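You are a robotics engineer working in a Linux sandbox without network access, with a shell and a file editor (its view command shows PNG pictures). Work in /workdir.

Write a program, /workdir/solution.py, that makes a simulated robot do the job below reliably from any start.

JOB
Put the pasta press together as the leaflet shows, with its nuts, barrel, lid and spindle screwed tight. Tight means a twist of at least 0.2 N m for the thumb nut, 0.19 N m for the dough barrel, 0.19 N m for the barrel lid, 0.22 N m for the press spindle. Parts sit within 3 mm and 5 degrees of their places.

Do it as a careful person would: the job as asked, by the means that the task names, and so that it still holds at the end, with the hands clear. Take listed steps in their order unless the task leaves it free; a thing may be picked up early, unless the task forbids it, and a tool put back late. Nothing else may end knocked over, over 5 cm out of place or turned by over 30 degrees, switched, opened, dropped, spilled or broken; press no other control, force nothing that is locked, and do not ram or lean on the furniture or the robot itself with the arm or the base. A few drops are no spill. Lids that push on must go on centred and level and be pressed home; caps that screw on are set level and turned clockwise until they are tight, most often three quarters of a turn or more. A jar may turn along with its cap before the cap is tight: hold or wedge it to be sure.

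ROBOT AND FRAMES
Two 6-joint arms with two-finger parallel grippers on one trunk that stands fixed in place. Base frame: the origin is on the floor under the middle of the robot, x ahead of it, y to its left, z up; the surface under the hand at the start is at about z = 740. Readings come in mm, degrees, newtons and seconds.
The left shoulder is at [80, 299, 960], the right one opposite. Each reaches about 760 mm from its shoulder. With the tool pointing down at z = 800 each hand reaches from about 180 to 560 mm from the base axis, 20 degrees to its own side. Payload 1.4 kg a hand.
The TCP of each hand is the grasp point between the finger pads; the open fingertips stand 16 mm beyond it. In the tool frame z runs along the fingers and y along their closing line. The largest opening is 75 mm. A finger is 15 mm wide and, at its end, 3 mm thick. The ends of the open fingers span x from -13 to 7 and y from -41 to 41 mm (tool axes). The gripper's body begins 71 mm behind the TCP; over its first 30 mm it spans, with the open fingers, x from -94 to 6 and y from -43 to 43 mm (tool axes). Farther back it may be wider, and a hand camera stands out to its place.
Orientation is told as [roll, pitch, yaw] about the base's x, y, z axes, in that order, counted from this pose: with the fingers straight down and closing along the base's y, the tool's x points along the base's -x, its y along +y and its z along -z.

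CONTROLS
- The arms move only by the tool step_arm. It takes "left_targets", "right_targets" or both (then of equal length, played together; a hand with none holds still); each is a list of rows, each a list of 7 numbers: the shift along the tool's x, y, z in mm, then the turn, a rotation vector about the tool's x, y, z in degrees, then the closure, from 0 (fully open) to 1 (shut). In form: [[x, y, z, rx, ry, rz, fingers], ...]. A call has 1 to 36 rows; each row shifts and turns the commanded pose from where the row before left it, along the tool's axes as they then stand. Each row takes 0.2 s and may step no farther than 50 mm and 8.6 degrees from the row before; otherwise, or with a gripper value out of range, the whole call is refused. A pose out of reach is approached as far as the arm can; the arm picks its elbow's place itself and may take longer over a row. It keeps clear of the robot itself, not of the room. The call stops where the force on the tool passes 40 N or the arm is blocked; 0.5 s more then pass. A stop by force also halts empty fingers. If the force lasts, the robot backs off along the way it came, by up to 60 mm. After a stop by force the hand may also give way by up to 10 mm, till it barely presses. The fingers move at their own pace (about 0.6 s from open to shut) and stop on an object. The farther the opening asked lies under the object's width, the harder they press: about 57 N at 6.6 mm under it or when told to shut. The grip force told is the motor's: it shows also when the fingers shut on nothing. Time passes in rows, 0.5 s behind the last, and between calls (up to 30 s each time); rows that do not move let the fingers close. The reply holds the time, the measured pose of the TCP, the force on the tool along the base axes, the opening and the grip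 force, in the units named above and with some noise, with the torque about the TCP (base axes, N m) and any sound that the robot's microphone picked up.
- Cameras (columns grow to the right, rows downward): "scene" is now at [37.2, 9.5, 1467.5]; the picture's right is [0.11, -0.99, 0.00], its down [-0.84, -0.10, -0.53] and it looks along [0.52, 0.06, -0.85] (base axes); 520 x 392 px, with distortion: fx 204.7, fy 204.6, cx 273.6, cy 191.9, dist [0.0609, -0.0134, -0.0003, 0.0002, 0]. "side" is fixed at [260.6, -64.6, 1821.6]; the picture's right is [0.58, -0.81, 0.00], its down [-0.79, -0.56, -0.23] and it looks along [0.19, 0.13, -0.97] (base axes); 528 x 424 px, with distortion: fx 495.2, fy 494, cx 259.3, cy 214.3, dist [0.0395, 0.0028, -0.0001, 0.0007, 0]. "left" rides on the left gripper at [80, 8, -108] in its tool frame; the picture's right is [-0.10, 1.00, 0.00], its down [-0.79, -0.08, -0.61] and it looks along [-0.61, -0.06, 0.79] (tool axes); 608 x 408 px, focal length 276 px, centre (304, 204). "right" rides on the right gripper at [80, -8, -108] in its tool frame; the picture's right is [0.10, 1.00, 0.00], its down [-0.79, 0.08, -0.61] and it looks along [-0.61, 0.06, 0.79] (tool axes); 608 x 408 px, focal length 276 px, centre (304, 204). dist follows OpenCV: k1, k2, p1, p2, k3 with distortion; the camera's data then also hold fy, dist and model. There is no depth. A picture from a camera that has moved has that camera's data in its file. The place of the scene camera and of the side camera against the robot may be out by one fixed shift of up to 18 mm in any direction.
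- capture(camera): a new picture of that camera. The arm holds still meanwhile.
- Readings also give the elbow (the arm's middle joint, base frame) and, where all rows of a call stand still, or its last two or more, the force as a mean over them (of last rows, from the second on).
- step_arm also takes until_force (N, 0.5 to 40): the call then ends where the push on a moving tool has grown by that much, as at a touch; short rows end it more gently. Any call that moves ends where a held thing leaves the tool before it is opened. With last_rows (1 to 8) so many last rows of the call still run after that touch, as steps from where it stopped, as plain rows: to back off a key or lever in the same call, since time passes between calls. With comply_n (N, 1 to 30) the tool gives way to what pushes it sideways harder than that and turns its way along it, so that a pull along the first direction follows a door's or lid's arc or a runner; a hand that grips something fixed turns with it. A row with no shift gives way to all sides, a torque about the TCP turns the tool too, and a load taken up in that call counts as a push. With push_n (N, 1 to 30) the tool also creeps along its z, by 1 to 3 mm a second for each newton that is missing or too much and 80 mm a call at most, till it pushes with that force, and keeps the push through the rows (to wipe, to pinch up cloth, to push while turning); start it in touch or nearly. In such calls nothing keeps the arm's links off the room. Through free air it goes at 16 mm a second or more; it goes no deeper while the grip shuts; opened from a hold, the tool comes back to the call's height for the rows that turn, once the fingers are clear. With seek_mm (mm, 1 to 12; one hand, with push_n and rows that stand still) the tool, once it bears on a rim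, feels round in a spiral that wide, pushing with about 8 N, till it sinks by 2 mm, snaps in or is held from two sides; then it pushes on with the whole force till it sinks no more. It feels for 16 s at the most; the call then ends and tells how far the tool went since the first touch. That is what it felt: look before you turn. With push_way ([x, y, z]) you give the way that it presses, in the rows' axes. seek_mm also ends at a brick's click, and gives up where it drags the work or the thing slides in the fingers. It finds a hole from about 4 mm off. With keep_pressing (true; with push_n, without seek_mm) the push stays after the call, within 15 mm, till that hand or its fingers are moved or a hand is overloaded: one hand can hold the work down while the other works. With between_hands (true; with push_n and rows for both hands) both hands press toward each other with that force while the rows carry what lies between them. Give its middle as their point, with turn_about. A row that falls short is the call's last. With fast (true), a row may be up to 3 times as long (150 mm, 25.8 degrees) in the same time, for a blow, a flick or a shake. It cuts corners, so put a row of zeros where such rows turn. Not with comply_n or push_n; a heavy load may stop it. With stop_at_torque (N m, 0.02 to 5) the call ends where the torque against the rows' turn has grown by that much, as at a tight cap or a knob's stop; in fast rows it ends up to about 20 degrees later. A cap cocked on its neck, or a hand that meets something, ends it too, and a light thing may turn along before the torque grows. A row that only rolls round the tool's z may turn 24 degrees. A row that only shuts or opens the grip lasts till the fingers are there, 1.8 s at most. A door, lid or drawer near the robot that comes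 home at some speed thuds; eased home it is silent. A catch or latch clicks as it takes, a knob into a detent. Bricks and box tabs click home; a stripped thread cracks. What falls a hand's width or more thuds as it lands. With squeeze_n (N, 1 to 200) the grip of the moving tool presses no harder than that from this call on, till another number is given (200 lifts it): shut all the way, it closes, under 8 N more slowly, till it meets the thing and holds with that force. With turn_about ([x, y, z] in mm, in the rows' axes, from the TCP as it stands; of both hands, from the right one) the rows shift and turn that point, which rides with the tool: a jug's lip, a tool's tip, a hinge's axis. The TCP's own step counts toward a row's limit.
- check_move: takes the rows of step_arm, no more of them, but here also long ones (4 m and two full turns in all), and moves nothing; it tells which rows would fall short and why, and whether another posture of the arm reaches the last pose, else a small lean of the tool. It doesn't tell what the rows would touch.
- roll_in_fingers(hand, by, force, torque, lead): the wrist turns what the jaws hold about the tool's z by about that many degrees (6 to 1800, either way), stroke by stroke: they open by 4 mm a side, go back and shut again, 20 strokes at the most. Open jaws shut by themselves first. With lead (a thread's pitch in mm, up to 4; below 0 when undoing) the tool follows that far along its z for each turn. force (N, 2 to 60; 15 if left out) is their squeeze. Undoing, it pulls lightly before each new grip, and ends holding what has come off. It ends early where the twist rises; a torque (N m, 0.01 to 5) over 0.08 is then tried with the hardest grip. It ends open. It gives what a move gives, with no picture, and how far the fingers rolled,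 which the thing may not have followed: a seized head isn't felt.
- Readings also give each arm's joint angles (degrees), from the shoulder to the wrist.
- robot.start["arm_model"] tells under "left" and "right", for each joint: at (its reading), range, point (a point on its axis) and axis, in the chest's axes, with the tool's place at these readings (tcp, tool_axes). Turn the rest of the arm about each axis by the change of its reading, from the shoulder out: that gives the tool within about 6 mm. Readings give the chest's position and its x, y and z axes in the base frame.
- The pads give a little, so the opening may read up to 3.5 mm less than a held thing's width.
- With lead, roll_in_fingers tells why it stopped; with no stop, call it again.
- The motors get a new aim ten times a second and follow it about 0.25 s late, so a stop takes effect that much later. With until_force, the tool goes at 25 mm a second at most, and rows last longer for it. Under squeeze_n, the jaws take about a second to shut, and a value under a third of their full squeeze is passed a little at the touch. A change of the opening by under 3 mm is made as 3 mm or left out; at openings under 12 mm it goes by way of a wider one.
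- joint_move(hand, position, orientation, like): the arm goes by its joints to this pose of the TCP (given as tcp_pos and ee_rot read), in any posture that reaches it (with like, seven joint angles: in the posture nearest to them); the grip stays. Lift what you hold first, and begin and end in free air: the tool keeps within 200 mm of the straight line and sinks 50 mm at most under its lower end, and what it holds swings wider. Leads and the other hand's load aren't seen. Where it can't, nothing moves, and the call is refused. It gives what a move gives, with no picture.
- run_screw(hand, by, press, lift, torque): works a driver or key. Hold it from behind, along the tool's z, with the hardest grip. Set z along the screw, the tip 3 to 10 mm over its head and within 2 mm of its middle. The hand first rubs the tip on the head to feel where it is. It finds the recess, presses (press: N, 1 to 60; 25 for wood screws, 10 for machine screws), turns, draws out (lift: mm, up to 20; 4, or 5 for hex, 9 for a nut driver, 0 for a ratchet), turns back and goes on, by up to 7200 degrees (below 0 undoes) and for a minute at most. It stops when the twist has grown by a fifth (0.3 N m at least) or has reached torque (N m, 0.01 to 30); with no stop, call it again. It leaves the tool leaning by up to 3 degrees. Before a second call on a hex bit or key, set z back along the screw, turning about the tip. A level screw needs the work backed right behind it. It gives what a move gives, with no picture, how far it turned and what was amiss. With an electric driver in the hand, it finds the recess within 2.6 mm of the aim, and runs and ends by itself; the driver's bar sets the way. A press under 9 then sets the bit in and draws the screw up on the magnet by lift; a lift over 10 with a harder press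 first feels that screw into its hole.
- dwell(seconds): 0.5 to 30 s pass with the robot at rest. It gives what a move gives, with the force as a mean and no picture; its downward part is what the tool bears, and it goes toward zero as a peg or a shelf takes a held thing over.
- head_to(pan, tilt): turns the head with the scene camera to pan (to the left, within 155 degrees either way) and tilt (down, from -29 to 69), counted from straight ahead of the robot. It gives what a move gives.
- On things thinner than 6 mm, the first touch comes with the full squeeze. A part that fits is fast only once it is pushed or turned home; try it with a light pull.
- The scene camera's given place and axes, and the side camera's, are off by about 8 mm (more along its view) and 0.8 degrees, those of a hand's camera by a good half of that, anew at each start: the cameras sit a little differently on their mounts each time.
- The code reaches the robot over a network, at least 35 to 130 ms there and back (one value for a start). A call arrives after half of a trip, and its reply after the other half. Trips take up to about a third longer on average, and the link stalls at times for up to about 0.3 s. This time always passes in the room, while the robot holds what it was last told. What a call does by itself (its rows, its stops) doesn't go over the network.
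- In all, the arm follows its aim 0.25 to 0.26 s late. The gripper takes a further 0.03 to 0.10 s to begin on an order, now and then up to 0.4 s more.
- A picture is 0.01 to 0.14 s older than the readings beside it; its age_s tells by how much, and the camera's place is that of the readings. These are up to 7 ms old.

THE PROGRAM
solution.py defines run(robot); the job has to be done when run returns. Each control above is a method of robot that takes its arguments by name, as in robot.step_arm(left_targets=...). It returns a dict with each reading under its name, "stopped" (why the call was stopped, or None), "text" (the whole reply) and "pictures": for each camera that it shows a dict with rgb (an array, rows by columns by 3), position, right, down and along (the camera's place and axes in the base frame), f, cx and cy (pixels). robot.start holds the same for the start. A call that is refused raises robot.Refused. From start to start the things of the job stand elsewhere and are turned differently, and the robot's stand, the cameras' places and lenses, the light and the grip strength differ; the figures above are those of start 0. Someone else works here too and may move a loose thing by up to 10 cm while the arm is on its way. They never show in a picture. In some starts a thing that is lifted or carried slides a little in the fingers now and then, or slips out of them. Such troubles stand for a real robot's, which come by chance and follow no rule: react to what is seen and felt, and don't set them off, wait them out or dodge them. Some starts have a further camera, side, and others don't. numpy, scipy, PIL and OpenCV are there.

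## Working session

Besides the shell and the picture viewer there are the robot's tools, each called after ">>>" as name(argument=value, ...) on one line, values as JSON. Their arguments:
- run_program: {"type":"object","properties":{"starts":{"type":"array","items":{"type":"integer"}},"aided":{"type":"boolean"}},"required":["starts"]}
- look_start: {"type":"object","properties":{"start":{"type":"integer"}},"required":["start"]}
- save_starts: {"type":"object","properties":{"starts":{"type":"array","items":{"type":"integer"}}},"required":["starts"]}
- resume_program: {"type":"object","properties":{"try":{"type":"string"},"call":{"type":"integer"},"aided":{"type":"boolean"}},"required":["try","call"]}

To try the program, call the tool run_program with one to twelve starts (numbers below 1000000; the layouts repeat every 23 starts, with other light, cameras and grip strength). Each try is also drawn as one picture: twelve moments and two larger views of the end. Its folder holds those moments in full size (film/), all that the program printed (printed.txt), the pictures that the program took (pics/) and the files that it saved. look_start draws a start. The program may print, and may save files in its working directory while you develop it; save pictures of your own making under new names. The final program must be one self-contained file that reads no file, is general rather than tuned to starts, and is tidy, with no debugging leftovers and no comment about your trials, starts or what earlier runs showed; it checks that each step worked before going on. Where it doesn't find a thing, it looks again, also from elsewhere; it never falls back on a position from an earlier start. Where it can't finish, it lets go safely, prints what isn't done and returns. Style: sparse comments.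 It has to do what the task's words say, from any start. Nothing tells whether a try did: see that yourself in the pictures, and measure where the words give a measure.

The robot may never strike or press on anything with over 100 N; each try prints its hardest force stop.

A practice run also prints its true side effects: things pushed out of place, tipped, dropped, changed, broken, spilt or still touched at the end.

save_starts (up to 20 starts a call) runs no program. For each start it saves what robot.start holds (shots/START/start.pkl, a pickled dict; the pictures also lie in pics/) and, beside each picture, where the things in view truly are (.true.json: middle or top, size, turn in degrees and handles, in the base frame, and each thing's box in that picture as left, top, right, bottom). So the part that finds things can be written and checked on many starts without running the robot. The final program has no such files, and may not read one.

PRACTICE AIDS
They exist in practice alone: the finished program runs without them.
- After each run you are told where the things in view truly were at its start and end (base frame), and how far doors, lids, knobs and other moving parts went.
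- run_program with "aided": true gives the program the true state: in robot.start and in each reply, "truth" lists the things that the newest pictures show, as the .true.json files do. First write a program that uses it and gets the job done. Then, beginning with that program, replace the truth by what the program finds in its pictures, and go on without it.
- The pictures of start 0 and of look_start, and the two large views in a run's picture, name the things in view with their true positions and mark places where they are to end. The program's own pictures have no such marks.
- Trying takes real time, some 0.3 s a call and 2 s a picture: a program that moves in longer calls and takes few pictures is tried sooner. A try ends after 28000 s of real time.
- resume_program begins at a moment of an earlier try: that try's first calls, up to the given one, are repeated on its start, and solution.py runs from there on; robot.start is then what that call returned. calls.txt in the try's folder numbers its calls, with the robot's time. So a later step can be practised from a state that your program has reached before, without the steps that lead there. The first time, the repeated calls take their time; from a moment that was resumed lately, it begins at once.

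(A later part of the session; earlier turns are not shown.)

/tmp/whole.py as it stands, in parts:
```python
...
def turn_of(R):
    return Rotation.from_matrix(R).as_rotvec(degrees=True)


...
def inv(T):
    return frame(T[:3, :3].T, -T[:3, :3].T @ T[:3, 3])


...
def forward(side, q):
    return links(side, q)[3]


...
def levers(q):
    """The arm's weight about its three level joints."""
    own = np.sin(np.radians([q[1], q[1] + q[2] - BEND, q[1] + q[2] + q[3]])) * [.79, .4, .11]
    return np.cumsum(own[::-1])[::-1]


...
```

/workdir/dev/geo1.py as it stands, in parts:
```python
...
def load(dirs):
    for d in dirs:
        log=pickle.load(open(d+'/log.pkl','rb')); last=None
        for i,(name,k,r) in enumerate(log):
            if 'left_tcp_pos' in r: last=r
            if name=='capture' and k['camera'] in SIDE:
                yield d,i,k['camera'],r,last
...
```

```bash
cd /workdir/runs/028_start5; ls; cat out.txt | cut -c1-220 | tail -150
```

```text
calls.txt
ck_0440.pkl
ck_0447.pkl
ck_0485.pkl
ck_0576.pkl
ck_0595.pkl
ck_0617.pkl
film
film.png
out.txt
ov
pics
printed.txt
sends.pkl
solution.py
st
718s #485 peck lid [ 0.42 -1.03  5.64] [-1.53 -0.82 -1.66] lean 1.03 [ 0.14  1.76 -0.43 -0.03  0.22  0.04]
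718s #485 CHECKPOINT entered
722s #486 stroke 0 [ 0.64 -0.39 15.62] 93.52 [-0.28 -1.9   0.86 -1.13 -0.89  2.67] [-0.72 -0.35  0.13] 56.6
726s #487 back 3.2 [-1.79 -2.22 -0.15] -100.26
726s #488 look base:0.92 dish:0.91 leg:1.00 leg:0.57 plate:0.91 nut:0.81 nut:0.81 barrel:0.87 lid:0.86
726s #488    seen [  0.01   0.47 152.25] truth (299,-17 z153-175 yaw10 tilt0)
726s #488 settle [ 1.96  1.43 -0.48  0.14  0.27  0.57]
728s #489 STOPPED step_arm stopped in row 5 (left hand): the torque grew by the amount asked; the commanded pose is now the measured one
728s #489 send stopped stopped in row 5 (left hand): the torque grew by the amount asked; the commanded pose is now the measured one []
728s #489 stroke 1 [-1.77 -2.   16.01] -76.64 [ 0.   -0.3  -0.15  0.    0.    0.  ] [-0.7  -0.39 -0.11] 56.9
730s #491 tighten 3 [-0.2   1.29 -1.54  1.39 -0.92  1.57] [ 0.01 -0.1   0.11] 56.9
731s #492 tighten 5 [-0.02  1.26 -1.52  1.41  0.78  1.46] [ 0.05 -0.23  0.12] 56.9
732s #493 tighten 7 [-0.25  1.08 -1.25  1.19 -1.06  1.22] [-0.17 -0.11  0.14] 56.9
733s #494 tighten 9 [ 0.02  1.23 -1.46  0.16 -0.09  1.48] [ 0.08 -0.05  0.09] 56.9
734s #495 tighten 11 [-0.27  1.32 -1.57  1.42 -1.06  1.48] [0.2  0.13 0.14] 56.9
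735s #496 tighten 13 [-0.26  1.34 -1.56  1.32 -1.    1.89] [0.34 0.24 0.1 ] 56.9
736s #497 tighten 15 [-0.26  1.21 -1.38  1.21 -0.13  1.59] [0.08 0.07 0.11] 56.9
737s #498 tighten 17 [-0.25  0.99 -1.05 -0.19 -1.    1.29] [-0.07  0.    0.13] 56.9
738s #499 tighten 19 [-0.28  1.04 -1.11 -0.15 -0.17  1.27] [ 0.14 -0.03  0.13] 56.9
739s #500 tighten 21 [-0.31  1.07 -1.18 -0.11 -1.07  1.43] [0.04 0.03 0.07] 56.9
740s #501 tighten 23 [-0.3   1.24 -1.46  1.3  -1.09  1.64] [0.24 0.19 0.13] 56.9
741s #502 tighten 25 [-0.29  1.12 -1.29  1.15 -1.12  1.34] [0.11 0.01 0.08] 56.9
742s #503 tighten 27 [-0.23  1.2  -1.35 -1.23 -0.92  1.3 ] [0.13 0.13 0.13] 56.9
743s #504 tighten 29 [-0.29  1.34 -1.61  1.43  0.79  1.65] [0.56 0.07 0.13] 56.9
746s #506 back 1.1 [ 0.12 -1.36 -0.59] -99.75
746s #507 look base:0.96 dish:0.91 leg:1.00 leg:0.52 plate:0.94 nut:0.84 nut:0.91 barrel:0.77 lid:0.81
746s #507    seen [  0.04   0.48 151.82] truth (299,-17 z153-175 yaw-40 tilt0)
746s #507 settle [-0.16  1.17  1.47 -0.06  0.18  0.85]
748s #508 STOPPED step_arm stopped in row 5 (left hand): the torque grew by the amount asked; the commanded pose is now the measured one
748s #508 send stopped stopped in row 5 (left hand): the torque grew by the amount asked; the commanded pose is now the measured one []
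748s #508 stroke 2 [-0.62 -1.47 12.96] -76.77 [ 0.   -0.3  -0.15  0.    0.    0.  ] [-0.78 -0.38 -0.11] 56.9
750s #510 tighten 3 [-0.19  1.26 -1.46  1.28 -0.06  1.26] [-0.26 -0.27  0.17] 56.9
751s #511 tighten 5 [ 0.03  1.24 -1.49  1.39 -0.91  1.27] [-0.13 -0.12  0.13] 56.9
752s #512 tighten 7 [-0.23  1.16 -1.34  1.31  0.78  0.82] [-0.16 -0.32  0.12] 56.9
753s #513 tighten 9 [-0.14  1.21 -1.47  1.35 -1.17  1.11] [-0.2  -0.13  0.09] 56.9
754s #514 tighten 11 [-0.29  1.18 -1.43  1.35 -1.16  1.15] [-0.19 -0.06  0.1 ] 56.9
755s #515 tighten 13 [-0.31  1.23 -1.51  1.41 -1.14  1.33] [-0.07 -0.03  0.13] 56.9
756s #516 tighten 15 [-0.32  1.43 -1.78  1.59 -1.17  1.61] [0.1  0.16 0.13] 56.9
757s #517 tighten 17 [-0.33  1.46 -1.84  1.64 -1.16  1.6 ] [0.31 0.26 0.12] 56.9
758s #518 tighten 19 [-0.33  1.46 -1.82  1.57 -1.1   1.9 ] [0.28 0.23 0.12] 56.9
759s #519 tighten 21 [-0.31  1.44 -1.78  1.59 -1.11  1.62] [0.28 0.21 0.1 ] 56.9
760s #520 tighten 23 [-0.34  1.37 -1.66  1.49 -1.06  1.28] [0.02 0.   0.11] 56.9
761s #521 tighten 25 [-0.31  1.29 -1.54  1.4  -1.01  1.11] [ 0.   -0.02  0.14] 56.9
762s #522 tighten 27 [-0.3   1.41 -1.66  1.47 -0.09  1.41] [0.17 0.04 0.12] 56.9
764s #523 tighten 29 [-0.31  1.26 -1.42  1.27 -1.03  1.3 ] [ 0.02 -0.02  0.15] 56.9
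766s #525 back 0.67 [-0.95 -0.11 -0.1 ] -99.37
766s #526 look base:0.93 dish:0.89 leg:0.92 leg:0.56 plate:0.95 nut:0.79 nut:0.87 barrel:0.90 lid:0.82
766s #526    seen [  0.02   0.46 151.59] truth (299,-17 z152-174 yaw-91 tilt0)
766s #526 settle [ 1.14  0.07  1.36 -0.   -0.15  1.11]
768s #527 STOPPED step_arm stopped in row 5 (left hand): the torque grew by the amount asked; the commanded pose is now the measured one
768s #527 send stopped stopped in row 5 (left hand): the torque grew by the amount asked; the commanded pose is now the measured one []
768s #527 stroke 3 [-0.29 -1.   13.07] -79.47 [ 0.   -0.3  -0.15  0.    0.    0.  ] [-0.75 -0.35 -0.1 ] 56.9
770s #529 tighten 3 [-0.19  1.1  -1.25  1.13 -0.06  1.01] [-0.28 -0.31  0.13] 56.9
771s #530 tighten 5 [ 0.16  1.15 -1.33 -1.17 -0.91  0.76] [-0.08 -0.2   0.15] 56.9
772s #531 tighten 7 [-0.22  1.36 -1.62  1.5   0.77  1.48] [ 0.06 -0.09  0.15] 56.9
774s #532 tighten 9 [ 0.    1.05 -1.21  1.08 -1.03  0.99] [-0.39 -0.31  0.12] 56.9
774s #533 tighten 11 [-0.24  1.28 -1.57 -1.01 -0.16  1.25] [0.13 0.07 0.08] 56.9
776s #534 tighten 13 [-0.    1.38 -1.68  1.46 -1.05  1.68] [-0.06  0.01  0.14] 56.9
776s #535 tighten 15 [-0.27  1.21 -1.43  1.32 -0.19  1.32] [-0.12 -0.06  0.12] 56.9
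778s #536 tighten 17 [-0.31  1.34 -1.63  1.45 -1.13  1.58] [0.04 0.13 0.15] 56.9
779s #537 tighten 19 [-0.32  1.43 -1.78  1.55 -1.11  1.86] [0.28 0.22 0.14] 56.9
780s #538 tighten 21 [-0.3   1.47 -1.8   1.56 -1.12  1.68] [0.24 0.2  0.12] 56.9
781s #539 tighten 23 [-0.27  1.58 -1.95  1.68 -1.03  1.8 ] [0.35 0.22 0.08] 56.9
782s #540 tighten 25 [-0.24  1.32 -1.56  1.38 -0.11  1.24] [-0.04 -0.2   0.12] 56.9
783s #541 tighten 27 [-0.31  1.47 -1.78  1.56 -1.07  1.46] [0.14 0.01 0.13] 56.9
784s #542 tighten 29 [-0.29  1.57 -1.92  1.64 -1.07  1.67] [0.18 0.17 0.12] 56.9
787s #544 back 0.44 [-0.44  0.88 -1.06] -99.21
787s #544 settle [ 0.42 -0.83  1.06  0.28  0.02  1.08]
788s #545 STOPPED step_arm stopped in row 5 (left hand): the torque grew by the amount asked; the commanded pose is now the measured one
788s #545 send stopped stopped in row 5 (left hand): the torque grew by the amount asked; the commanded pose is now the measured one []
788s #545 stroke 4 [-0.   -1.04 12.83] -77.59 [ 0.   -0.3  -0.15  0.    0.    0.  ] [-0.76 -0.3  -0.13] 56.6
790s #547 tighten 3 [-0.24  1.27 -1.58  1.4  -0.07  1.24] [-0.2  -0.23  0.11] 56.6
791s #548 tighten 5 [-0.04  1.35 -1.68  1.46 -1.    1.33] [-0.11 -0.08  0.13] 56.6
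792s #549 tighten 7 [-0.24  1.32 -1.57  1.36 -0.03  1.53] [0.02 0.06 0.12] 56.6
793s #550 tighten 9 [-0.06  1.32 -1.62  1.42 -1.07  1.51] [0.05 0.03 0.12] 56.6
794s #551 tighten 11 [-0.28  1.24 -1.46  1.33 -0.11  1.39] [ 0.05 -0.02  0.17] 56.6
796s #552 tighten 13 [-0.29  1.29 -1.54  1.33 -1.01  1.57] [0.14 0.11 0.1 ] 56.6
796s #553 tighten 15 [-0.31  1.18 -1.39  1.23 -0.14  1.45] [-0.1  -0.04  0.14] 56.6
798s #554 tighten 17 [-0.33  1.3  -1.58  0.19 -1.09  1.53] [0.25 0.15 0.16] 56.6
799s #555 tighten 19 [-0.31  1.38 -1.67  1.46 -0.99  1.54] [0.25 0.19 0.12] 56.6
800s #556 tighten 21 [-0.26  1.24 -1.52  1.32  0.85  1.49] [ 0.08 -0.2   0.14] 56.6
801s #557 tighten 23 [-0.28  1.1  -1.21  1.05 -0.92  1.26] [-0.07 -0.1   0.15] 56.6
802s #558 tighten 25 [-0.3   1.13 -1.28 -1.26  0.89  1.05] [ 0.48 -0.07  0.14] 56.6
803s #559 tighten 27 [-0.32  1.08 -1.23  1.12 -0.99  1.22] [ 0.03 -0.01  0.12] 56.6
804s #560 tighten 29 [-0.34  1.09 -1.25 -1.3   0.86  1.11] [ 0.39 -0.12  0.1 ] 56.6
807s #562 back 0 [ 0.59 -1.18 -0.13] -99.38
807s #562 settle [-0.62  1.2   0.13  0.1   0.14  1.09]
812s #563 stroke 5 [ 2.86  0.9  12.73] 94.28 [-0.35 -1.54  0.74 -0.88 -0.53  1.85] [-0.16  0.1   0.1 ] 56.6
816s #564 back 0 [-0.1   0.71  0.05] -99.18
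816s #564 settle [ 0.11 -0.68 -0.05  0.14 -0.15  1.07]
822s #565 stroke 6 [ 1.98  0.28 12.99] 93.55 [-0.35 -1.79  1.22 -1.24 -0.88  2.58] [-0.75 -0.29  0.14] 56.9
826s #566 back 0 [ 0.06 -0.32  0.79] -99.24
826s #566 settle [-0.07  0.37 -0.78  0.34 -0.05  1.07]
827s #567 STOPPED step_arm stopped in row 4 (left hand): the torque grew by the amount asked; the commanded pose is now the measured one
827s #567 send stopped stopped in row 4 (left hand): the torque grew by the amount asked; the commanded pose is now the measured one []
827s #567 stroke 7 [-0.18 -0.98 14.16] -83.35 [ 0.   -0.3  -0.15  0.    0.    0.  ] [ 0.02  0.26 -0.41] 56.9
829s #569 tighten 3 [-0.19  1.18 -1.39  1.09 -0.05  2.49] [-0.54 -0.54  0.44] 56.9
830s #570 tighten 5 [ 0.13  1.26 -1.55 -1.2  -0.94  2.4 ] [-0.28 -0.29  0.45] 56.9
831s #571 tighten 7 [-0.31  1.26 -1.53  1.2   0.74  2.87] [-0.17 -0.26  0.42] 56.9
832s #572 tighten 9 [-0.32  1.15 -1.41 -0.06 -1.08  2.54] [-0.36 -0.32  0.46] 56.9
836s #576 look base:0.88 dish:0.88 leg:0.65 plate:0.91 nut:0.86 nut:0.86 barrel:0.90 lid:0.86 holder:0.79
836s #576 FITTED lid 0.86 [ -0.1    0.71 148.99] 0.09
836s #576    truth (299,-17 z149-171 yaw97 tilt0) (300,-16 z0-95 yaw20 tilt0)
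836s #576 CHECKPOINT lid
836s #576 1.55 right Grip(yaw=-59.783975766958896, tilt=0, wall=0) Grip(yaw=145.98849730348832, tilt=0, wall=0)
845s #579 look nut:0.92 spindle:0.74 holder:0.90
846s #581 look nut:0.92 spindle:0.70 holder:0.90
846s #581 settle [-4.22  4.85  3.42  0.2   0.53  0.02]
848s #582 settle [-3.87  2.51  3.74 -0.8   0.52  0.34]
849s #583 settle [-3.63  2.36  3.77 -0.54  0.39  0.22]
850s #584 settle [-3.49  1.2   3.67 -0.67  0.34  0.07]
851s #585 settle [-2.08  1.75  3.37 -0.49  0.08  0.1 ]
852s #586 settle [-2.59  1.76  2.87 -0.56  0.17  0.11]
853s #587 settle [-1.12  1.2   2.39 -0.59 -0.12 -0.02]
854s #588 settle [-4.09  2.36  2.77  0.29  0.42  0.6 ]
856s #589 settle [-0.13  2.2   2.59 -0.09 -0.37  0.59]
856s #590 settle [-1.53  0.24  1.02 -0.54 -0.04  0.39]
858s #591 settle [ 0.24 -0.32  0.47 -0.48 -0.51  0.34]
858s #592 look nut:0.79 spindle:0.72 holder:0.94
858s #592 settle [ 0.22 -0.7   0.24 -0.55 -0.55  0.27]
858s #592 take spindle pinch at [-1.71 -0.14  6.75] lean [-0.18 -0.75 -0.27]
859s #593 gap 25.7 59.2
860s #595 look spindle*:0.77 holder:0.88
860s #595 held 0.77 [-2.39  0.13 52.99] [0.61 0.37 0.44 0.46 0.52 0.21]
860s #595 CHECKPOINT held
870s #598 look base:0.93 dish:0.93 leg:0.76 plate:0.96 nut:0.79 barrel:0.92 lid:0.72 spindle*:0.74
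870s #598 held 0.74 [-2.09  0.2  53.15] [0.63 0.3  0.45 0.38 0.5  0.19]
872s #600 look base:0.91 dish:0.96 leg:0.79 plate:0.96 nut:0.87 barrel:0.85 lid:0.76 spindle*:0.79
872s #600 held 0.79 [-2.03  0.1  53.32] [0.63 0.27 0.46 0.34 0.49 0.19]
872s #600 settle [-4.49  1.17  3.34  0.56 -0.36  0.18]
873s #601 settle [-3.18  0.44 -4.3  -0.58  0.28  0.61]
874s #602 settle [-1.21  7.58  7.17  1.16 -1.3   1.  ]
876s #603 settle [-8.69 -6.2  -6.69 -2.59  0.93  1.06]
877s #604 settle [-1.53  4.62  7.16  1.39 -0.61 -0.38]
878s #605 settle [ 1.39  1.64  4.38  0.61 -0.71 -0.45]
879s #606 settle [-4.05 -1.31  2.48 -0.16  0.24 -0.23]
880s #608 look base:0.93 dish:0.92 leg:0.83 plate:0.93 nut:0.76 barrel:0.96 lid:0.75 spindle*:0.72
880s #608 held 0.72 [-2.1   0.06 53.48] [0.65 0.26 0.47 0.32 0.48 0.19]
880s #608 settle [-2.37  0.68  2.73  0.04 -0.1   0.09]
881s #609 settle [-2.16  0.58  1.51 -0.25 -0.16  0.18]
882s #610 settle [-2.55  1.64  1.3  -0.37 -0.34  0.54]
883s #611 settle [-0.24 -2.06 -0.13 -0.78 -0.45  0.06]
884s #612 settle [-2.63  0.13 -0.48 -0.39  0.05  0.55]
885s #613 settle [-0.95 -1.17 -0.25 -0.5  -0.14  0.37]
886s #614 settle [-3.32  0.57 -0.46 -0.41  0.03  0.81]
889s #616 peck spindle [ 3.97 -0.38  5.29] [ 5.79 -3.1  -2.11] lean 0.33 [ 0.38  1.64 -0.56  0.09  0.16  0.06]
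889s #617 look base:0.90 dish:0.89 leg:0.73 plate:0.93 nut:0.83 barrel:0.85 lid:0.77 spindle*:0.71
889s #617 (305,-20 z171-227 yaw-41 tilt1) (300,-17 z100-142 yaw139 tilt0)
889s #617 CHECKPOINT entered
889s #617 END cpu 5
```

```bash
cd /workdir/dev; cat sends.py; python sends.py 028 596 617; grep -h "truth" ../runs/02[5-8]_start5/out.txt | grep -v seen | cut -c1-200
```

```text
import pickle,numpy as np,sys,glob
np.set_printoptions(precision=2,suppress=True,linewidth=200)
for s in pickle.load(open(glob.glob(f'/workdir/runs/{sys.argv[1]}*')[0]+'/sends.pkl','rb')):
    if int(sys.argv[2])<=s[2]<=int(sys.argv[3]): print(s[0],s[2],len(s[5]),'q',s[6],'moved',s[6]-s[3],'lag0',s[4]-s[3],'lag',s[5][-1]-s[6])
follow 597 19 q [ 53.8   22.96  76.47  83.23  -2.32 -94.01] moved [  70.81   -8.07  -24.93   33.54   -0.5  -134.57] lag0 [ 0.09 -2.56 -0.73  2.12 -0.18  0.04] lag [ 1.19 -1.92 -0.65  2.05  0.67 -0.82]
follow 599 3 q [ 53.67  22.95  79.49  79.26  -2.26 -94.89] moved [-0.13 -0.01  3.02 -3.98  0.06 -0.89] lag0 [ 1.19 -1.92 -0.65  2.05  0.67 -0.82] lag [ 0.94 -2.12  0.06 -0.37  1.27 -0.27]
pulse 601 2 q [ 53.72  21.72  79.57  79.2   -2.57 -94.3 ] moved [ 0.05 -1.23  0.08 -0.05 -0.31  0.6 ] lag0 [ 0.94 -2.12  0.06 -0.37  1.27 -0.27] lag [ 0.22  0.14 -0.68  0.47 -0.07 -0.  ]
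pulse 602 2 q [ 53.28  22.51  80.92  79.29  -2.8  -94.46] moved [-0.45  0.79  1.35  0.09 -0.23 -0.16] lag0 [ 0.22  0.14 -0.68  0.47 -0.07 -0.  ] lag [ 0.59 -0.91 -1.74 -0.09  0.02  0.16]
pulse 603 2 q [ 53.36  21.44  79.42  77.67  -3.12 -94.25] moved [ 0.09 -1.07 -1.49 -1.63 -0.32  0.2 ] lag0 [ 0.59 -0.91 -1.74 -0.09  0.02  0.16] lag [ 0.63 -0.31  0.41  1.34  0.34  0.04]
pulse 604 2 q [ 53.84  22.64  80.82  79.05  -2.19 -95.15] moved [ 0.48  1.2   1.4   1.38  0.93 -0.9 ] lag0 [ 0.63 -0.31  0.41  1.34  0.34  0.04] lag [ 0.26 -1.09 -1.46 -0.01 -0.24  0.72]
pulse 605 2 q [ 54.04  22.2   80.72  79.01  -2.64 -94.95] moved [ 0.19 -0.44 -0.1  -0.03 -0.46  0.2 ] lag0 [ 0.26 -1.09 -1.46 -0.01 -0.24  0.72] lag [ 0.03 -1.01 -0.88  0.1   0.09  0.12]
pulse 606 2 q [ 53.87  22.19  80.38  78.23  -2.34 -94.96] moved [-0.16 -0.   -0.35 -0.78  0.3  -0.01] lag0 [ 0.03 -1.01 -0.88  0.1   0.09  0.12] lag [ 0.16 -0.95 -0.47  0.7   0.05  0.02]
pulse 607 2 q [ 53.79  22.22  80.31  78.68  -2.51 -94.76] moved [-0.09  0.03 -0.06  0.44 -0.17  0.19] lag0 [ 0.16 -0.95 -0.47  0.7   0.05  0.02] lag [ 0.22 -0.92 -0.55  0.29  0.03  0.11]
pulse 609 2 q [ 53.68  22.04  80.28  78.7   -2.72 -94.76] moved [-0.11 -0.18 -0.03  0.03 -0.22 -0.  ] lag0 [ 0.22 -0.92 -0.55  0.29  0.03  0.11] lag [ 0.2  -0.65 -0.67  0.29  0.06  0.11]
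pulse 610 2 q [ 53.47  21.98  80.3   78.76  -2.93 -94.68] moved [-0.21 -0.07  0.02  0.06 -0.2   0.09] lag0 [ 0.2  -0.65 -0.67  0.29  0.06  0.11] lag [ 0.31 -0.62 -0.68  0.19  0.12 -0.03]
pulse 611 2 q [ 53.71  22.    79.91  78.86  -3.25 -94.73] moved [ 0.24  0.02 -0.4   0.1  -0.32 -0.05] lag0 [ 0.31 -0.62 -0.68  0.19  0.12 -0.03] lag [-0.06 -0.69 -0.28  0.06  0.15  0.05]
pulse 612 2 q [ 53.65  22.04  79.86  78.9   -2.65 -94.38] moved [-0.06  0.04 -0.04  0.03  0.6   0.34] lag0 [-0.06 -0.69 -0.28  0.06  0.15  0.05] lag [ 0.06 -0.57 -0.52  0.25 -0.   -0.24]
pulse 613 2 q [ 53.79  22.04  79.88  78.9   -2.85 -94.34] moved [ 0.14  0.    0.01 -0.   -0.2   0.04] lag0 [ 0.06 -0.57 -0.52  0.25 -0.   -0.24] lag [-0.05 -0.53 -0.62  0.25  0.08  0.02]
pulse 614 2 q [ 53.58  22.09  79.8   78.91  -2.65 -94.25] moved [-0.21  0.04 -0.08  0.01  0.2   0.09] lag0 [-0.05 -0.53 -0.62  0.25  0.08  0.02] lag [ 0.21 -0.57 -0.53  0.23  0.12 -0.02]
pulse 615 2 q [ 53.46  22.09  79.81  78.91  -2.85 -94.27] moved [-0.12  0.01  0.01  0.   -0.2  -0.02] lag0 [ 0.21 -0.57 -0.53  0.23  0.12 -0.02] lag [ 0.28 -0.53 -0.62  0.27 -0.01  0.03]
follow 616 6 q [ 53.08  23.41  79.78  78.92  -2.75 -94.31] moved [-0.38  1.32 -0.03  0.01  0.1  -0.04] lag0 [ 0.28 -0.53 -0.62  0.27 -0.01  0.03] lag [ 0.38  1.64 -0.56  0.09  0.16  0.06]
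500s #336    truth (258,-67 z82-96 yaw37 tilt0) (300,-16 z0-95 yaw20 tilt0)
535s #361    truth (299,-17 z82-100 yaw8 tilt0) (300,-16 z0-95 yaw20 tilt0)
616s #407    truth (299,-17 z82-159 yaw-91 tilt0) (300,-16 z0-95 yaw20 tilt0)
667s #447    truth (300,-17 z100-142 yaw139 tilt0) (300,-16 z0-95 yaw20 tilt0)
836s #576    truth (299,-17 z149-171 yaw97 tilt0) (300,-16 z0-95 yaw20 tilt0)
```

```bash
cd /workdir/dev; cat t21.py; cat t20.py; cat ../runs/028_start5/printed.txt | head -50
```

```text
import numpy as np
from scipy.optimize import least_squares
np.set_printoptions(precision=2,suppress=True,linewidth=200)
d=np.load('/tmp/pulses.npz'); size,mv,rest,lev,lag0=(d[k] for k in('size','mv','rest','lev','lag0'))
def dead(u,b,w=.25): return np.sign(u)*w*np.logaddexp(0,(abs(u)-b)/w)
for j in range(6):
    others={1:[2,3],2:[1,3],3:[1,2]}.get(j,[])
    for full in (0,1):
        def model(p):
            u=size[:,j]+p[3]
            if full:
                u=u+p[4]*lag0[:,j]
                for i,k in enumerate(others): u=u+p[5+i]*mv[:,k]
            return p[0]*dead(u,p[1]+p[2]*(lev-.7))
        r=least_squares(lambda p:np.r_[model(p)-mv[:,j],.01*p],[.6,1.5,0,0,0,0,0],loss='soft_l1',f_scale=.2)
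        e=model(r.x)-mv[:,j]; print(j+1,'gain,b,lev,bias,lag0,cross',r.x,'sd',e.std().round(3),'mad',np.median(abs(e)).round(3),'raw',mv[:,j].std().round(2))
from lib import *
S=[]
for r in sys.argv[1:]:
    for f in glob.glob(f'/workdir/runs/{r}*/sends.pkl'): S+=[(f.split('/')[3],s) for s in pickle.load(open(f,'rb'))]
im=np.full((800,1500,3),255,np.uint8)
rows=[]
for run,s in S:
    if s[0]!='pulse' or (len(s)>7 and s[7] =='plate'): continue
    size=s[5][0]-s[3]+[0,.2,.15,0,0,0]; mv=s[6]-s[3]; rest=s[5][1]-s[3]+[0,.2,.15,0,0,0]
    rows.append((size,mv,rest,levers(s[3])[0],s[4]-s[3]))
size,mv,rest,lev,lag0=(np.array([r[k] for r in rows]) for k in range(5)); print(len(size))
np.savez('/tmp/pulses.npz',size=size,mv=mv,rest=rest,lev=lev,lag0=lag0)
for j in range(6):
    ox,oy=(j%3)*500+20,(j//3)*400+340
    for k in range(6): cv2.line(im,(ox+k*80,oy),(ox+k*80,oy-320),(220,220,220)); cv2.line(im,(ox,oy-k*60),(ox+470,oy-k*60),(220,220,220))
    cv2.putText(im,f'J{j+1}',(ox,oy-300),0,.7,(0,0,0))
    for a,b,l in zip(size[:,j],mv[:,j],lev):
        c=int(np.clip((l-.5)/.7,0,1)*255)
        if abs(a)>.3: cv2.circle(im,(int(ox+abs(a)*80),int(oy-np.sign(a)*b*120)),3,(255-c,0,c),-1 if a>0 else 1)
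cv2.imwrite('/tmp/a.png',im)
```

```bash
cd /workdir/dev; cat > t22.py <<'EOF'
from lib import *
from scipy.optimize import least_squares
S=[]
for r in sys.argv[1:]:
    for f in glob.glob(f'/workdir/runs/{r}*/sends.pkl'): S+=[(f.split('/')[3],s) for s in pickle.load(open(f,'rb'))]
rows=[]
def cnt(side,a,b):
    D=inv(forward(side,a))@forward(side,b); return int(max(norm(D[:3,3])/44,norm(turn_of(D[:3,:3]))/7.8,abs(a-b).max()/7.8))+1
for run,s in S:
    if s[0]!='pulse' or (len(s)>7 and s[7]=='plate'): continue
    split=cnt(s[1],s[4],s[5][0])+cnt(s[1],s[5][0],s[5][1])-2
    rows.append((s[5][0]-s[3],s[6]-s[3],s[5][1]-s[3],levers(s[3])[0],s[4]-s[3],split,int(run[:3])))
size,mv,rest,lev,lag0,split,run=(np.array([r[k] for r in rows]) for k in range(7)); print(len(size),np.bincount(split))
def dead(u,b,w=.25): return np.sign(u)*w*np.logaddexp(0,(abs(u)-b)/w)
ok=split==0
for j in range(6):
    others={1:[2,3],2:[1,3],3:[1,2],0:[4,5],4:[0,5],5:[0,4]}.get(j,[])
    for full in (0,1):
        def model(p):
            u=size[:,j]+p[3]
            if full:
                u=u+p[4]*lag0[:,j]
                for i,k in enumerate(others): u=u+p[5+i]*mv[:,k]
            return p[0]*dead(u,p[1]+p[2]*(lev-.7))
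        r=least_squares(lambda p:np.r_[(model(p)-mv[:,j])[ok],.01*p],[.6,1.5,0,0,0,0,0],loss='soft_l1',f_scale=.2)
        e=(mv[:,j]-model(r.x))*np.sign(size[:,j]); print(j+1,'gain,b,lev,bias,lag0,cross',r.x,'sd',e[ok].std().round(3),'mad',np.median(abs(e[ok])).round(3),'| split mean',e[~ok].mean().round(2),'sd',e[~ok].std().round(2))
EOF
python t22.py 01[1-9] 02[0-8]; python - <<'EOF'
import pickle
for r,n in (('027_start5',407),('028_start5',447),('028_start5',576),('028_start5',617)):
    d=pickle.load(open(f'/workdir/runs/{r}/st/{n:04d}.pkl','rb'))
    print(n,[(t['name'][-6:],t['yaw'],t['foot_top_z']) for t in d['truth'] if t['name'] in('dough barrel','barrel lid','three-armed plate','pasta press base')])
EOF
```

```text
410 [364  11  35]
1 gain,b,lev,bias,lag0,cross [ 0.08  0.55 -1.23  0.    0.    0.    0.  ] sd 0.107 mad 0.0 | split mean 0.16 sd 0.24
1 gain,b,lev,bias,lag0,cross [ 0.11  2.94 -2.11 -0.4   4.83 -1.43 -1.46] sd 0.09 mad 0.0 | split mean 0.1 sd 0.18
2 gain,b,lev,bias,lag0,cross [0.86 2.65 1.04 0.39 0.   0.   0.  ] sd 0.24 mad 0.074 | split mean 0.23 sd 0.32
2 gain,b,lev,bias,lag0,cross [ 0.86  2.58  1.67  0.39  0.23 -0.35  0.36] sd 0.218 mad 0.074 | split mean 0.14 sd 0.31
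3 gain,b,lev,bias,lag0,cross [ 1.52  3.79 -0.65  2.03  0.    0.    0.  ] sd 0.244 mad 0.05 | split mean 0.17 sd 0.57
3 gain,b,lev,bias,lag0,cross [ 2.05  3.86 -0.86  1.88 -0.28 -0.34  0.3 ] sd 0.234 mad 0.052 | split mean 0.19 sd 0.66
4 gain,b,lev,bias,lag0,cross [ 0.4   1.82 -0.55 -0.35  0.    0.    0.  ] sd 0.206 mad 0.094 | split mean 0.5 sd 0.54
4 gain,b,lev,bias,lag0,cross [ 0.45  1.93 -0.58 -0.32  0.18  0.06 -0.53] sd 0.195 mad 0.093 | split mean 0.55 sd 0.5
5 gain,b,lev,bias,lag0,cross [ 0.44  1.67 -0.19 -0.12  0.    0.    0.  ] sd 0.144 mad 0.064 | split mean 0.22 sd 0.23
5 gain,b,lev,bias,lag0,cross [ 0.44  1.67 -0.17 -0.12 -0.06 -0.21 -0.06] sd 0.144 mad 0.065 | split mean 0.21 sd 0.23
6 gain,b,lev,bias,lag0,cross [ 0.14  0.33  1.08 -0.14  0.    0.    0.  ] sd 0.341 mad 0.056 | split mean 0.18 sd 0.43
6 gain,b,lev,bias,lag0,cross [ 0.26  0.97  1.17 -0.09 -1.17  0.65  0.34] sd 0.298 mad 0.051 | split mean 0.21 sd 0.4
407 [('s base', 20.0, [740.0, 835.0]), (' plate', -100.0, [814.0, 832.0]), ('barrel', -91.0, [822.0, 899.0]), ('el lid', 166.0, [740.0, 762.0])]
447 [('s base', 20.0, [740.0, 835.0]), (' plate', -100.0, [814.0, 832.0]), ('barrel', -91.0, [822.0, 899.0]), ('el lid', 166.0, [740.0, 762.0])]
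576 [('s base', 20.0, [740.0, 835.0]), (' plate', -100.0, [814.0, 832.0]), ('barrel', -91.0, [822.0, 899.0]), ('el lid', 97.0, [889.0, 911.0])]
617 [('s base', 20.0, [740.0, 835.0]), (' plate', -100.0, [814.0, 832.0]), ('barrel', -91.0, [822.0, 899.0]), ('el lid', 97.0, [889.0, 911.0])]
```

```bash
cd /workdir/dev; grep -h "tighten\|stroke\|STOPPED\|peck" ../runs/027_start5/out.txt | cut -c1-170 | head -80; grep -n "seek" -r ../runs/0*/out.txt | head -5; cat exp/x7.py | head -40
```

```text
397s #305 peck nut [0.62 1.64 4.23] [-0.61 -0.73 -3.15] lean 0.33 [-0.01  1.8  -0.33  0.26  0.03  0.05]
398s #306 peck nut [0.62 1.64 4.23] [ 0.09  1.51 -7.12] lean 0.89 [-0.51  1.83 -1.56 -1.1   0.65  1.6 ]
401s #307 stroke 0 [ 0.78  0.45 18.05] 91.58 [-0.04 -0.49  0.53 -0.98  0.09  1.84] [-0.61  0.21  0.13] 25.7
410s #310 stroke 1 [-0.02  1.59 18.24] 90.42 [-0.41 -1.05  0.34 -0.18 -0.17  2.32] [ 0.08 -0.34  0.13] 25.0
420s #313 stroke 2 [-0.17  1.55 17.39] 91.1 [-0.49 -1.01  0.28 -0.23  0.59  1.65] [-0.22 -0.08  0.08] 25.4
430s #316 stroke 3 [ 0.45  0.71 17.17] 90.85 [-0.43 -0.96  0.38 -0.4   0.39  1.91] [-0.15 -0.26  0.14] 25.7
440s #318 stroke 4 [-1.    2.91 16.76] 90.68 [-0.66 -1.    0.44 -0.31  0.78  2.09] [-0.11 -0.23  0.13] 25.7
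450s #320 stroke 5 [ 0.08  1.27 16.3 ] 90.9 [-0.48 -0.92  0.46 -0.51  0.49  1.86] [-0.08 -0.32  0.09] 25.0
459s #322 stroke 6 [ 0.29  1.25 14.46] 91.08 [-0.45 -1.05  0.33 -0.26  0.49  1.69] [-0.14 -0.12  0.11] 25.4
468s #324 stroke 7 [ 0.84  0.62 14.06] 90.76 [-0.33 -1.04  0.41 -0.35  0.49  2.01] [-0.15 -0.28  0.1 ] 25.7
477s #326 stroke 8 [ 0.14  1.19 13.67] 91.06 [-0.53 -0.95  0.4  -0.42  0.39  1.71] [-0.27 -0.18  0.07] 25.7
486s #328 stroke 9 [-0.82  2.46 13.22] 90.68 [-0.46 -1.09  0.41 -0.29  0.98  2.09] [ 0.1  -0.39  0.13] 25.0
494s #330 STOPPED step_arm stopped in row 14 (right hand): the torque grew by the amount asked; the commanded pose is now the measured one
494s #330 stroke 10 [ 0.4   0.49 13.  ] 43.68 [ 0.   -0.3  -0.15  0.    0.    0.  ] [-0.34  0.15 -0.44] 25.4
496s #332 tighten 3 [-0.33 -1.52  1.02 -1.14  0.94  3.37] [-0.56  0.25  0.57] 25.0
529s #356 peck die [ 1.18 -1.32  5.66] [-0.41  0.93 -2.97] lean 0.42 [-0.02  1.64 -0.69  0.4  -0.1  -0.01]
531s #357 peck die [ 1.18 -1.32  5.66] [ -0.64   0.04 -10.63] lean 0.85 [ 0.07  1.66 -0.49  0.9  -0.04  0.08]
568s #387 peck barrel [ 0.6  -0.83  4.62] [-1.72  0.5  -2.28] lean 1.07 [ 0.08  1.5  -1.08  0.28  0.55  0.06]
572s #388 stroke 0 [ 1.57 -0.55 63.62] 94.15 [-0.4  -2.01  0.98 -2.04  0.24  1.78] [-0.01 -0.02  0.11] 57.3
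582s #391 stroke 1 [ 3.29  1.14 65.95] 94.37 [-0.71 -1.43  0.93 -1.07  0.62  1.56] [-0.24  0.15  0.1 ] 56.6
592s #394 stroke 2 [ 1.74  0.27 64.18] 93.85 [-0.48 -1.64  1.26 -1.37 -1.33  2.08] [-0.62 -0.06  0.08] 56.6
602s #397 stroke 3 [ 2.18  0.72 61.48] 93.82 [-0.42 -1.34  0.53 -0.63 -1.04  2.13] [-0.6  -0.22  0.1 ] 56.9
609s #399 STOPPED step_arm stopped in row 9 (left hand): the torque grew by the amount asked; the commanded pose is now the measured one
609s #399 stroke 4 [-0.49  1.95 59.79] -8.13 [ 0.   -0.3  -0.15  0.    0.    0.  ] [-0.21  0.02 -0.44] 56.9
611s #401 tighten 3 [-0.42 -0.28 -1.14 -0.11 -0.03  3.27] [ 0.08 -0.15  0.44] 56.9
612s #402 tighten 5 [-0.39 -0.27 -0.12 -1.32  0.    3.29] [ 0.3  -0.07  0.43] 56.9
613s #403 tighten 7 [-0.34 -0.25 -0.2   1.11 -0.02  3.35] [ 0.18 -0.1   0.46] 56.9
def state(job, arm, label, axis):
    TRACE(label, "axis in tool", apply(inv(arm.tool()), [*axis, 836]), "yaw", heading(-arm.tool()[:, 0]), "lag", arm.aim - arm.q, "M", arm.moment[2], "gap", arm.gap, arm.squeeze)


def spun(T, axis, angle):
    return shift(*axis, 0) @ frame(rz(-angle)) @ shift(*-axis, 0) @ T


def run(robot):
    job = Job(robot)
    RESTORE(job, "/workdir/runs/023_start5/st/0415.pkl")
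    w = job.world
    arm = job.arms[1]
    arm.read(robot.start)
    arm.aim = [s for s in pickle.load(open("/workdir/runs/024_start5/sends.pkl", "rb")) if s[2] == 436][0][5][-1]
    DEV["n"] = 437
    axis = job.seat("nut", 1)[:2, 3]
    yaw = heading(axis - shoulder(-1)[:2])
    for k, (limit, step) in enumerate([(.15, 7.5), (.15, 7.5), (.3, 7.5), (None, 4)]):
        G = lambda d: grip_frame("nut", np.r_[axis, 822.5], Grip(yaw + d, 0, 0)) @ shift(2, 0, 0)
        d0 = 104 if k == 0 else 40
        now = wrap(heading(-arm.tool()[:, 0]) - yaw)
        arm.follow([arm.joints(G(d), rounds=2) for d in np.linspace(now, d0, 14)[1:]])
        arm.settle(G(d0), PINCH, across=1.5, along=1.5, twist=8)
        arm.grip(0, squeeze_n=200)
        state(job, arm, "gripped", axis)
        T0 = arm.tool()
        if limit:
            total = 106 - arm.q[5]
            arm.follow([arm.joints(raised(spun(T0, axis, a), -1), rounds=2) for a in np.arange(step, total, step)], stop_at_torque=limit)
            state(job, arm, f"limit {limit}", axis)
            arm.look()
            TRACE("      ", TRUTH("nut"), TRUTH("base"))
        else:
            for a in np.arange(step, 65, step):
                arm.follow([arm.joints(raised(spun(T0, axis, a), -1), rounds=2)])
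                state(job, arm, f"turn {a}", axis)
                if a % 8 == 0:
                    arm.look()
                    TRACE("      ", TRUTH("nut"), TRUTH("base"))
```

```bash
cd /workdir; ls start0/pics shots/5/pics; python - <<'EOF'
import json
d=json.load(open('/workdir/shots/5/pics/000_scene.true.json'))
d=d if isinstance(d,list) else d.get('things',d)
for t in d: print({k:v for k,v in t.items() if k!='box'})
EOF
```

```text
shots/5/pics:
000_left.json
000_left.png
000_left.true.json
000_right.json
000_right.png
000_right.true.json
000_scene.json
000_scene.png
000_scene.true.json
000_side.json
000_side.png
000_side.true.json

start0/pics:
000_left.json
000_left.png
000_right.json
000_right.png
000_scene.json
000_scene.png
000_side.json
000_side.png
{'name': 'pasta press base', 'centre': [520.0, -18.0, 787.0], 'size': [164.0, 164.0, 95.0], 'yaw': -89.0, 'tilt': 0, 'foot_top_z': [740.0, 835.0]}
{'name': 'pasta dish', 'centre': [522.0, 347.0, 753.0], 'size': [100.0, 100.0, 26.0], 'yaw': 10.0, 'tilt': 0, 'foot_top_z': [740.0, 766.0]}
{'name': 'three-armed plate', 'centre': [646.0, -216.0, 749.0], 'size': [139.0, 125.0, 18.0], 'yaw': -86.0, 'tilt': 0, 'foot_top_z': [740.0, 758.0]}
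{'name': 'wooden leg', 'centre': [345.0, -135.0, 770.0], 'size': [22.0, 21.0, 60.0], 'yaw': -58.0, 'tilt': 0, 'foot_top_z': [740.0, 800.0]}
{'name': 'wooden leg', 'centre': [495.0, -211.0, 770.0], 'size': [22.0, 21.0, 60.0], 'yaw': -118.0, 'tilt': 0, 'foot_top_z': [740.0, 800.0]}
{'name': 'wooden leg', 'centre': [537.0, -143.0, 770.0], 'size': [22.0, 21.0, 60.0], 'yaw': -24.0, 'tilt': 0, 'foot_top_z': [740.0, 800.0]}
{'name': 'pasta die', 'centre': [408.0, 126.0, 749.0], 'size': [44.0, 44.0, 18.0], 'yaw': 35.0, 'tilt': 0, 'foot_top_z': [740.0, 758.0]}
{'name': 'dough piston', 'centre': [658.0, 56.0, 761.0], 'size': [44.0, 44.0, 42.0], 'yaw': 170.0, 'tilt': 0, 'foot_top_z': [740.0, 782.0]}
{'name': 'dough barrel', 'centre': [528.0, 226.0, 778.0], 'size': [58.0, 58.0, 77.0], 'yaw': -5.0, 'tilt': 0, 'foot_top_z': [740.0, 817.0]}
{'name': 'barrel lid', 'centre': [661.0, 302.0, 751.0], 'size': [58.0, 58.0, 22.0], 'yaw': 166.0, 'tilt': 0, 'foot_top_z': [740.0, 762.0]}
{'name': 'press spindle', 'centre': [388.0, -368.0, 767.0], 'size': [66.0, 27.0, 55.0], 'yaw': 114.0, 'tilt': 0, 'foot_top_z': [740.0, 795.0]}
{'name': 'thumb nut', 'centre': [421.0, -464.0, 747.0], 'size': [27.0, 26.0, 14.0], 'yaw': -34.0, 'tilt': 0, 'foot_top_z': [740.0, 754.0]}
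{'name': 'thumb nut', 'centre': [380.0, -206.0, 747.0], 'size': [27.0, 26.0, 14.0], 'yaw': -32.0, 'tilt': 0, 'foot_top_z': [740.0, 754.0]}
{'name': 'thumb nut', 'centre': [439.0, -169.0, 747.0], 'size': [27.0, 26.0, 14.0], 'yaw': 22.0, 'tilt': 0, 'foot_top_z': [740.0, 754.0]}
{'name': 'spindle holder', 'centre': [525.0, -365.0, 755.0], 'size': [56.0, 56.0, 30.0], 'yaw': -90.0, 'tilt': 0, 'foot_top_z': [740.0, 770.0]}
{'name': 'small reamer cone', 'centre': [565.0, -545.0, 760.0], 'size': [52.0, 52.0, 40.0], 'yaw': -90.0, 'tilt': 0, 'foot_top_z': [740.0, 780.0]}
```

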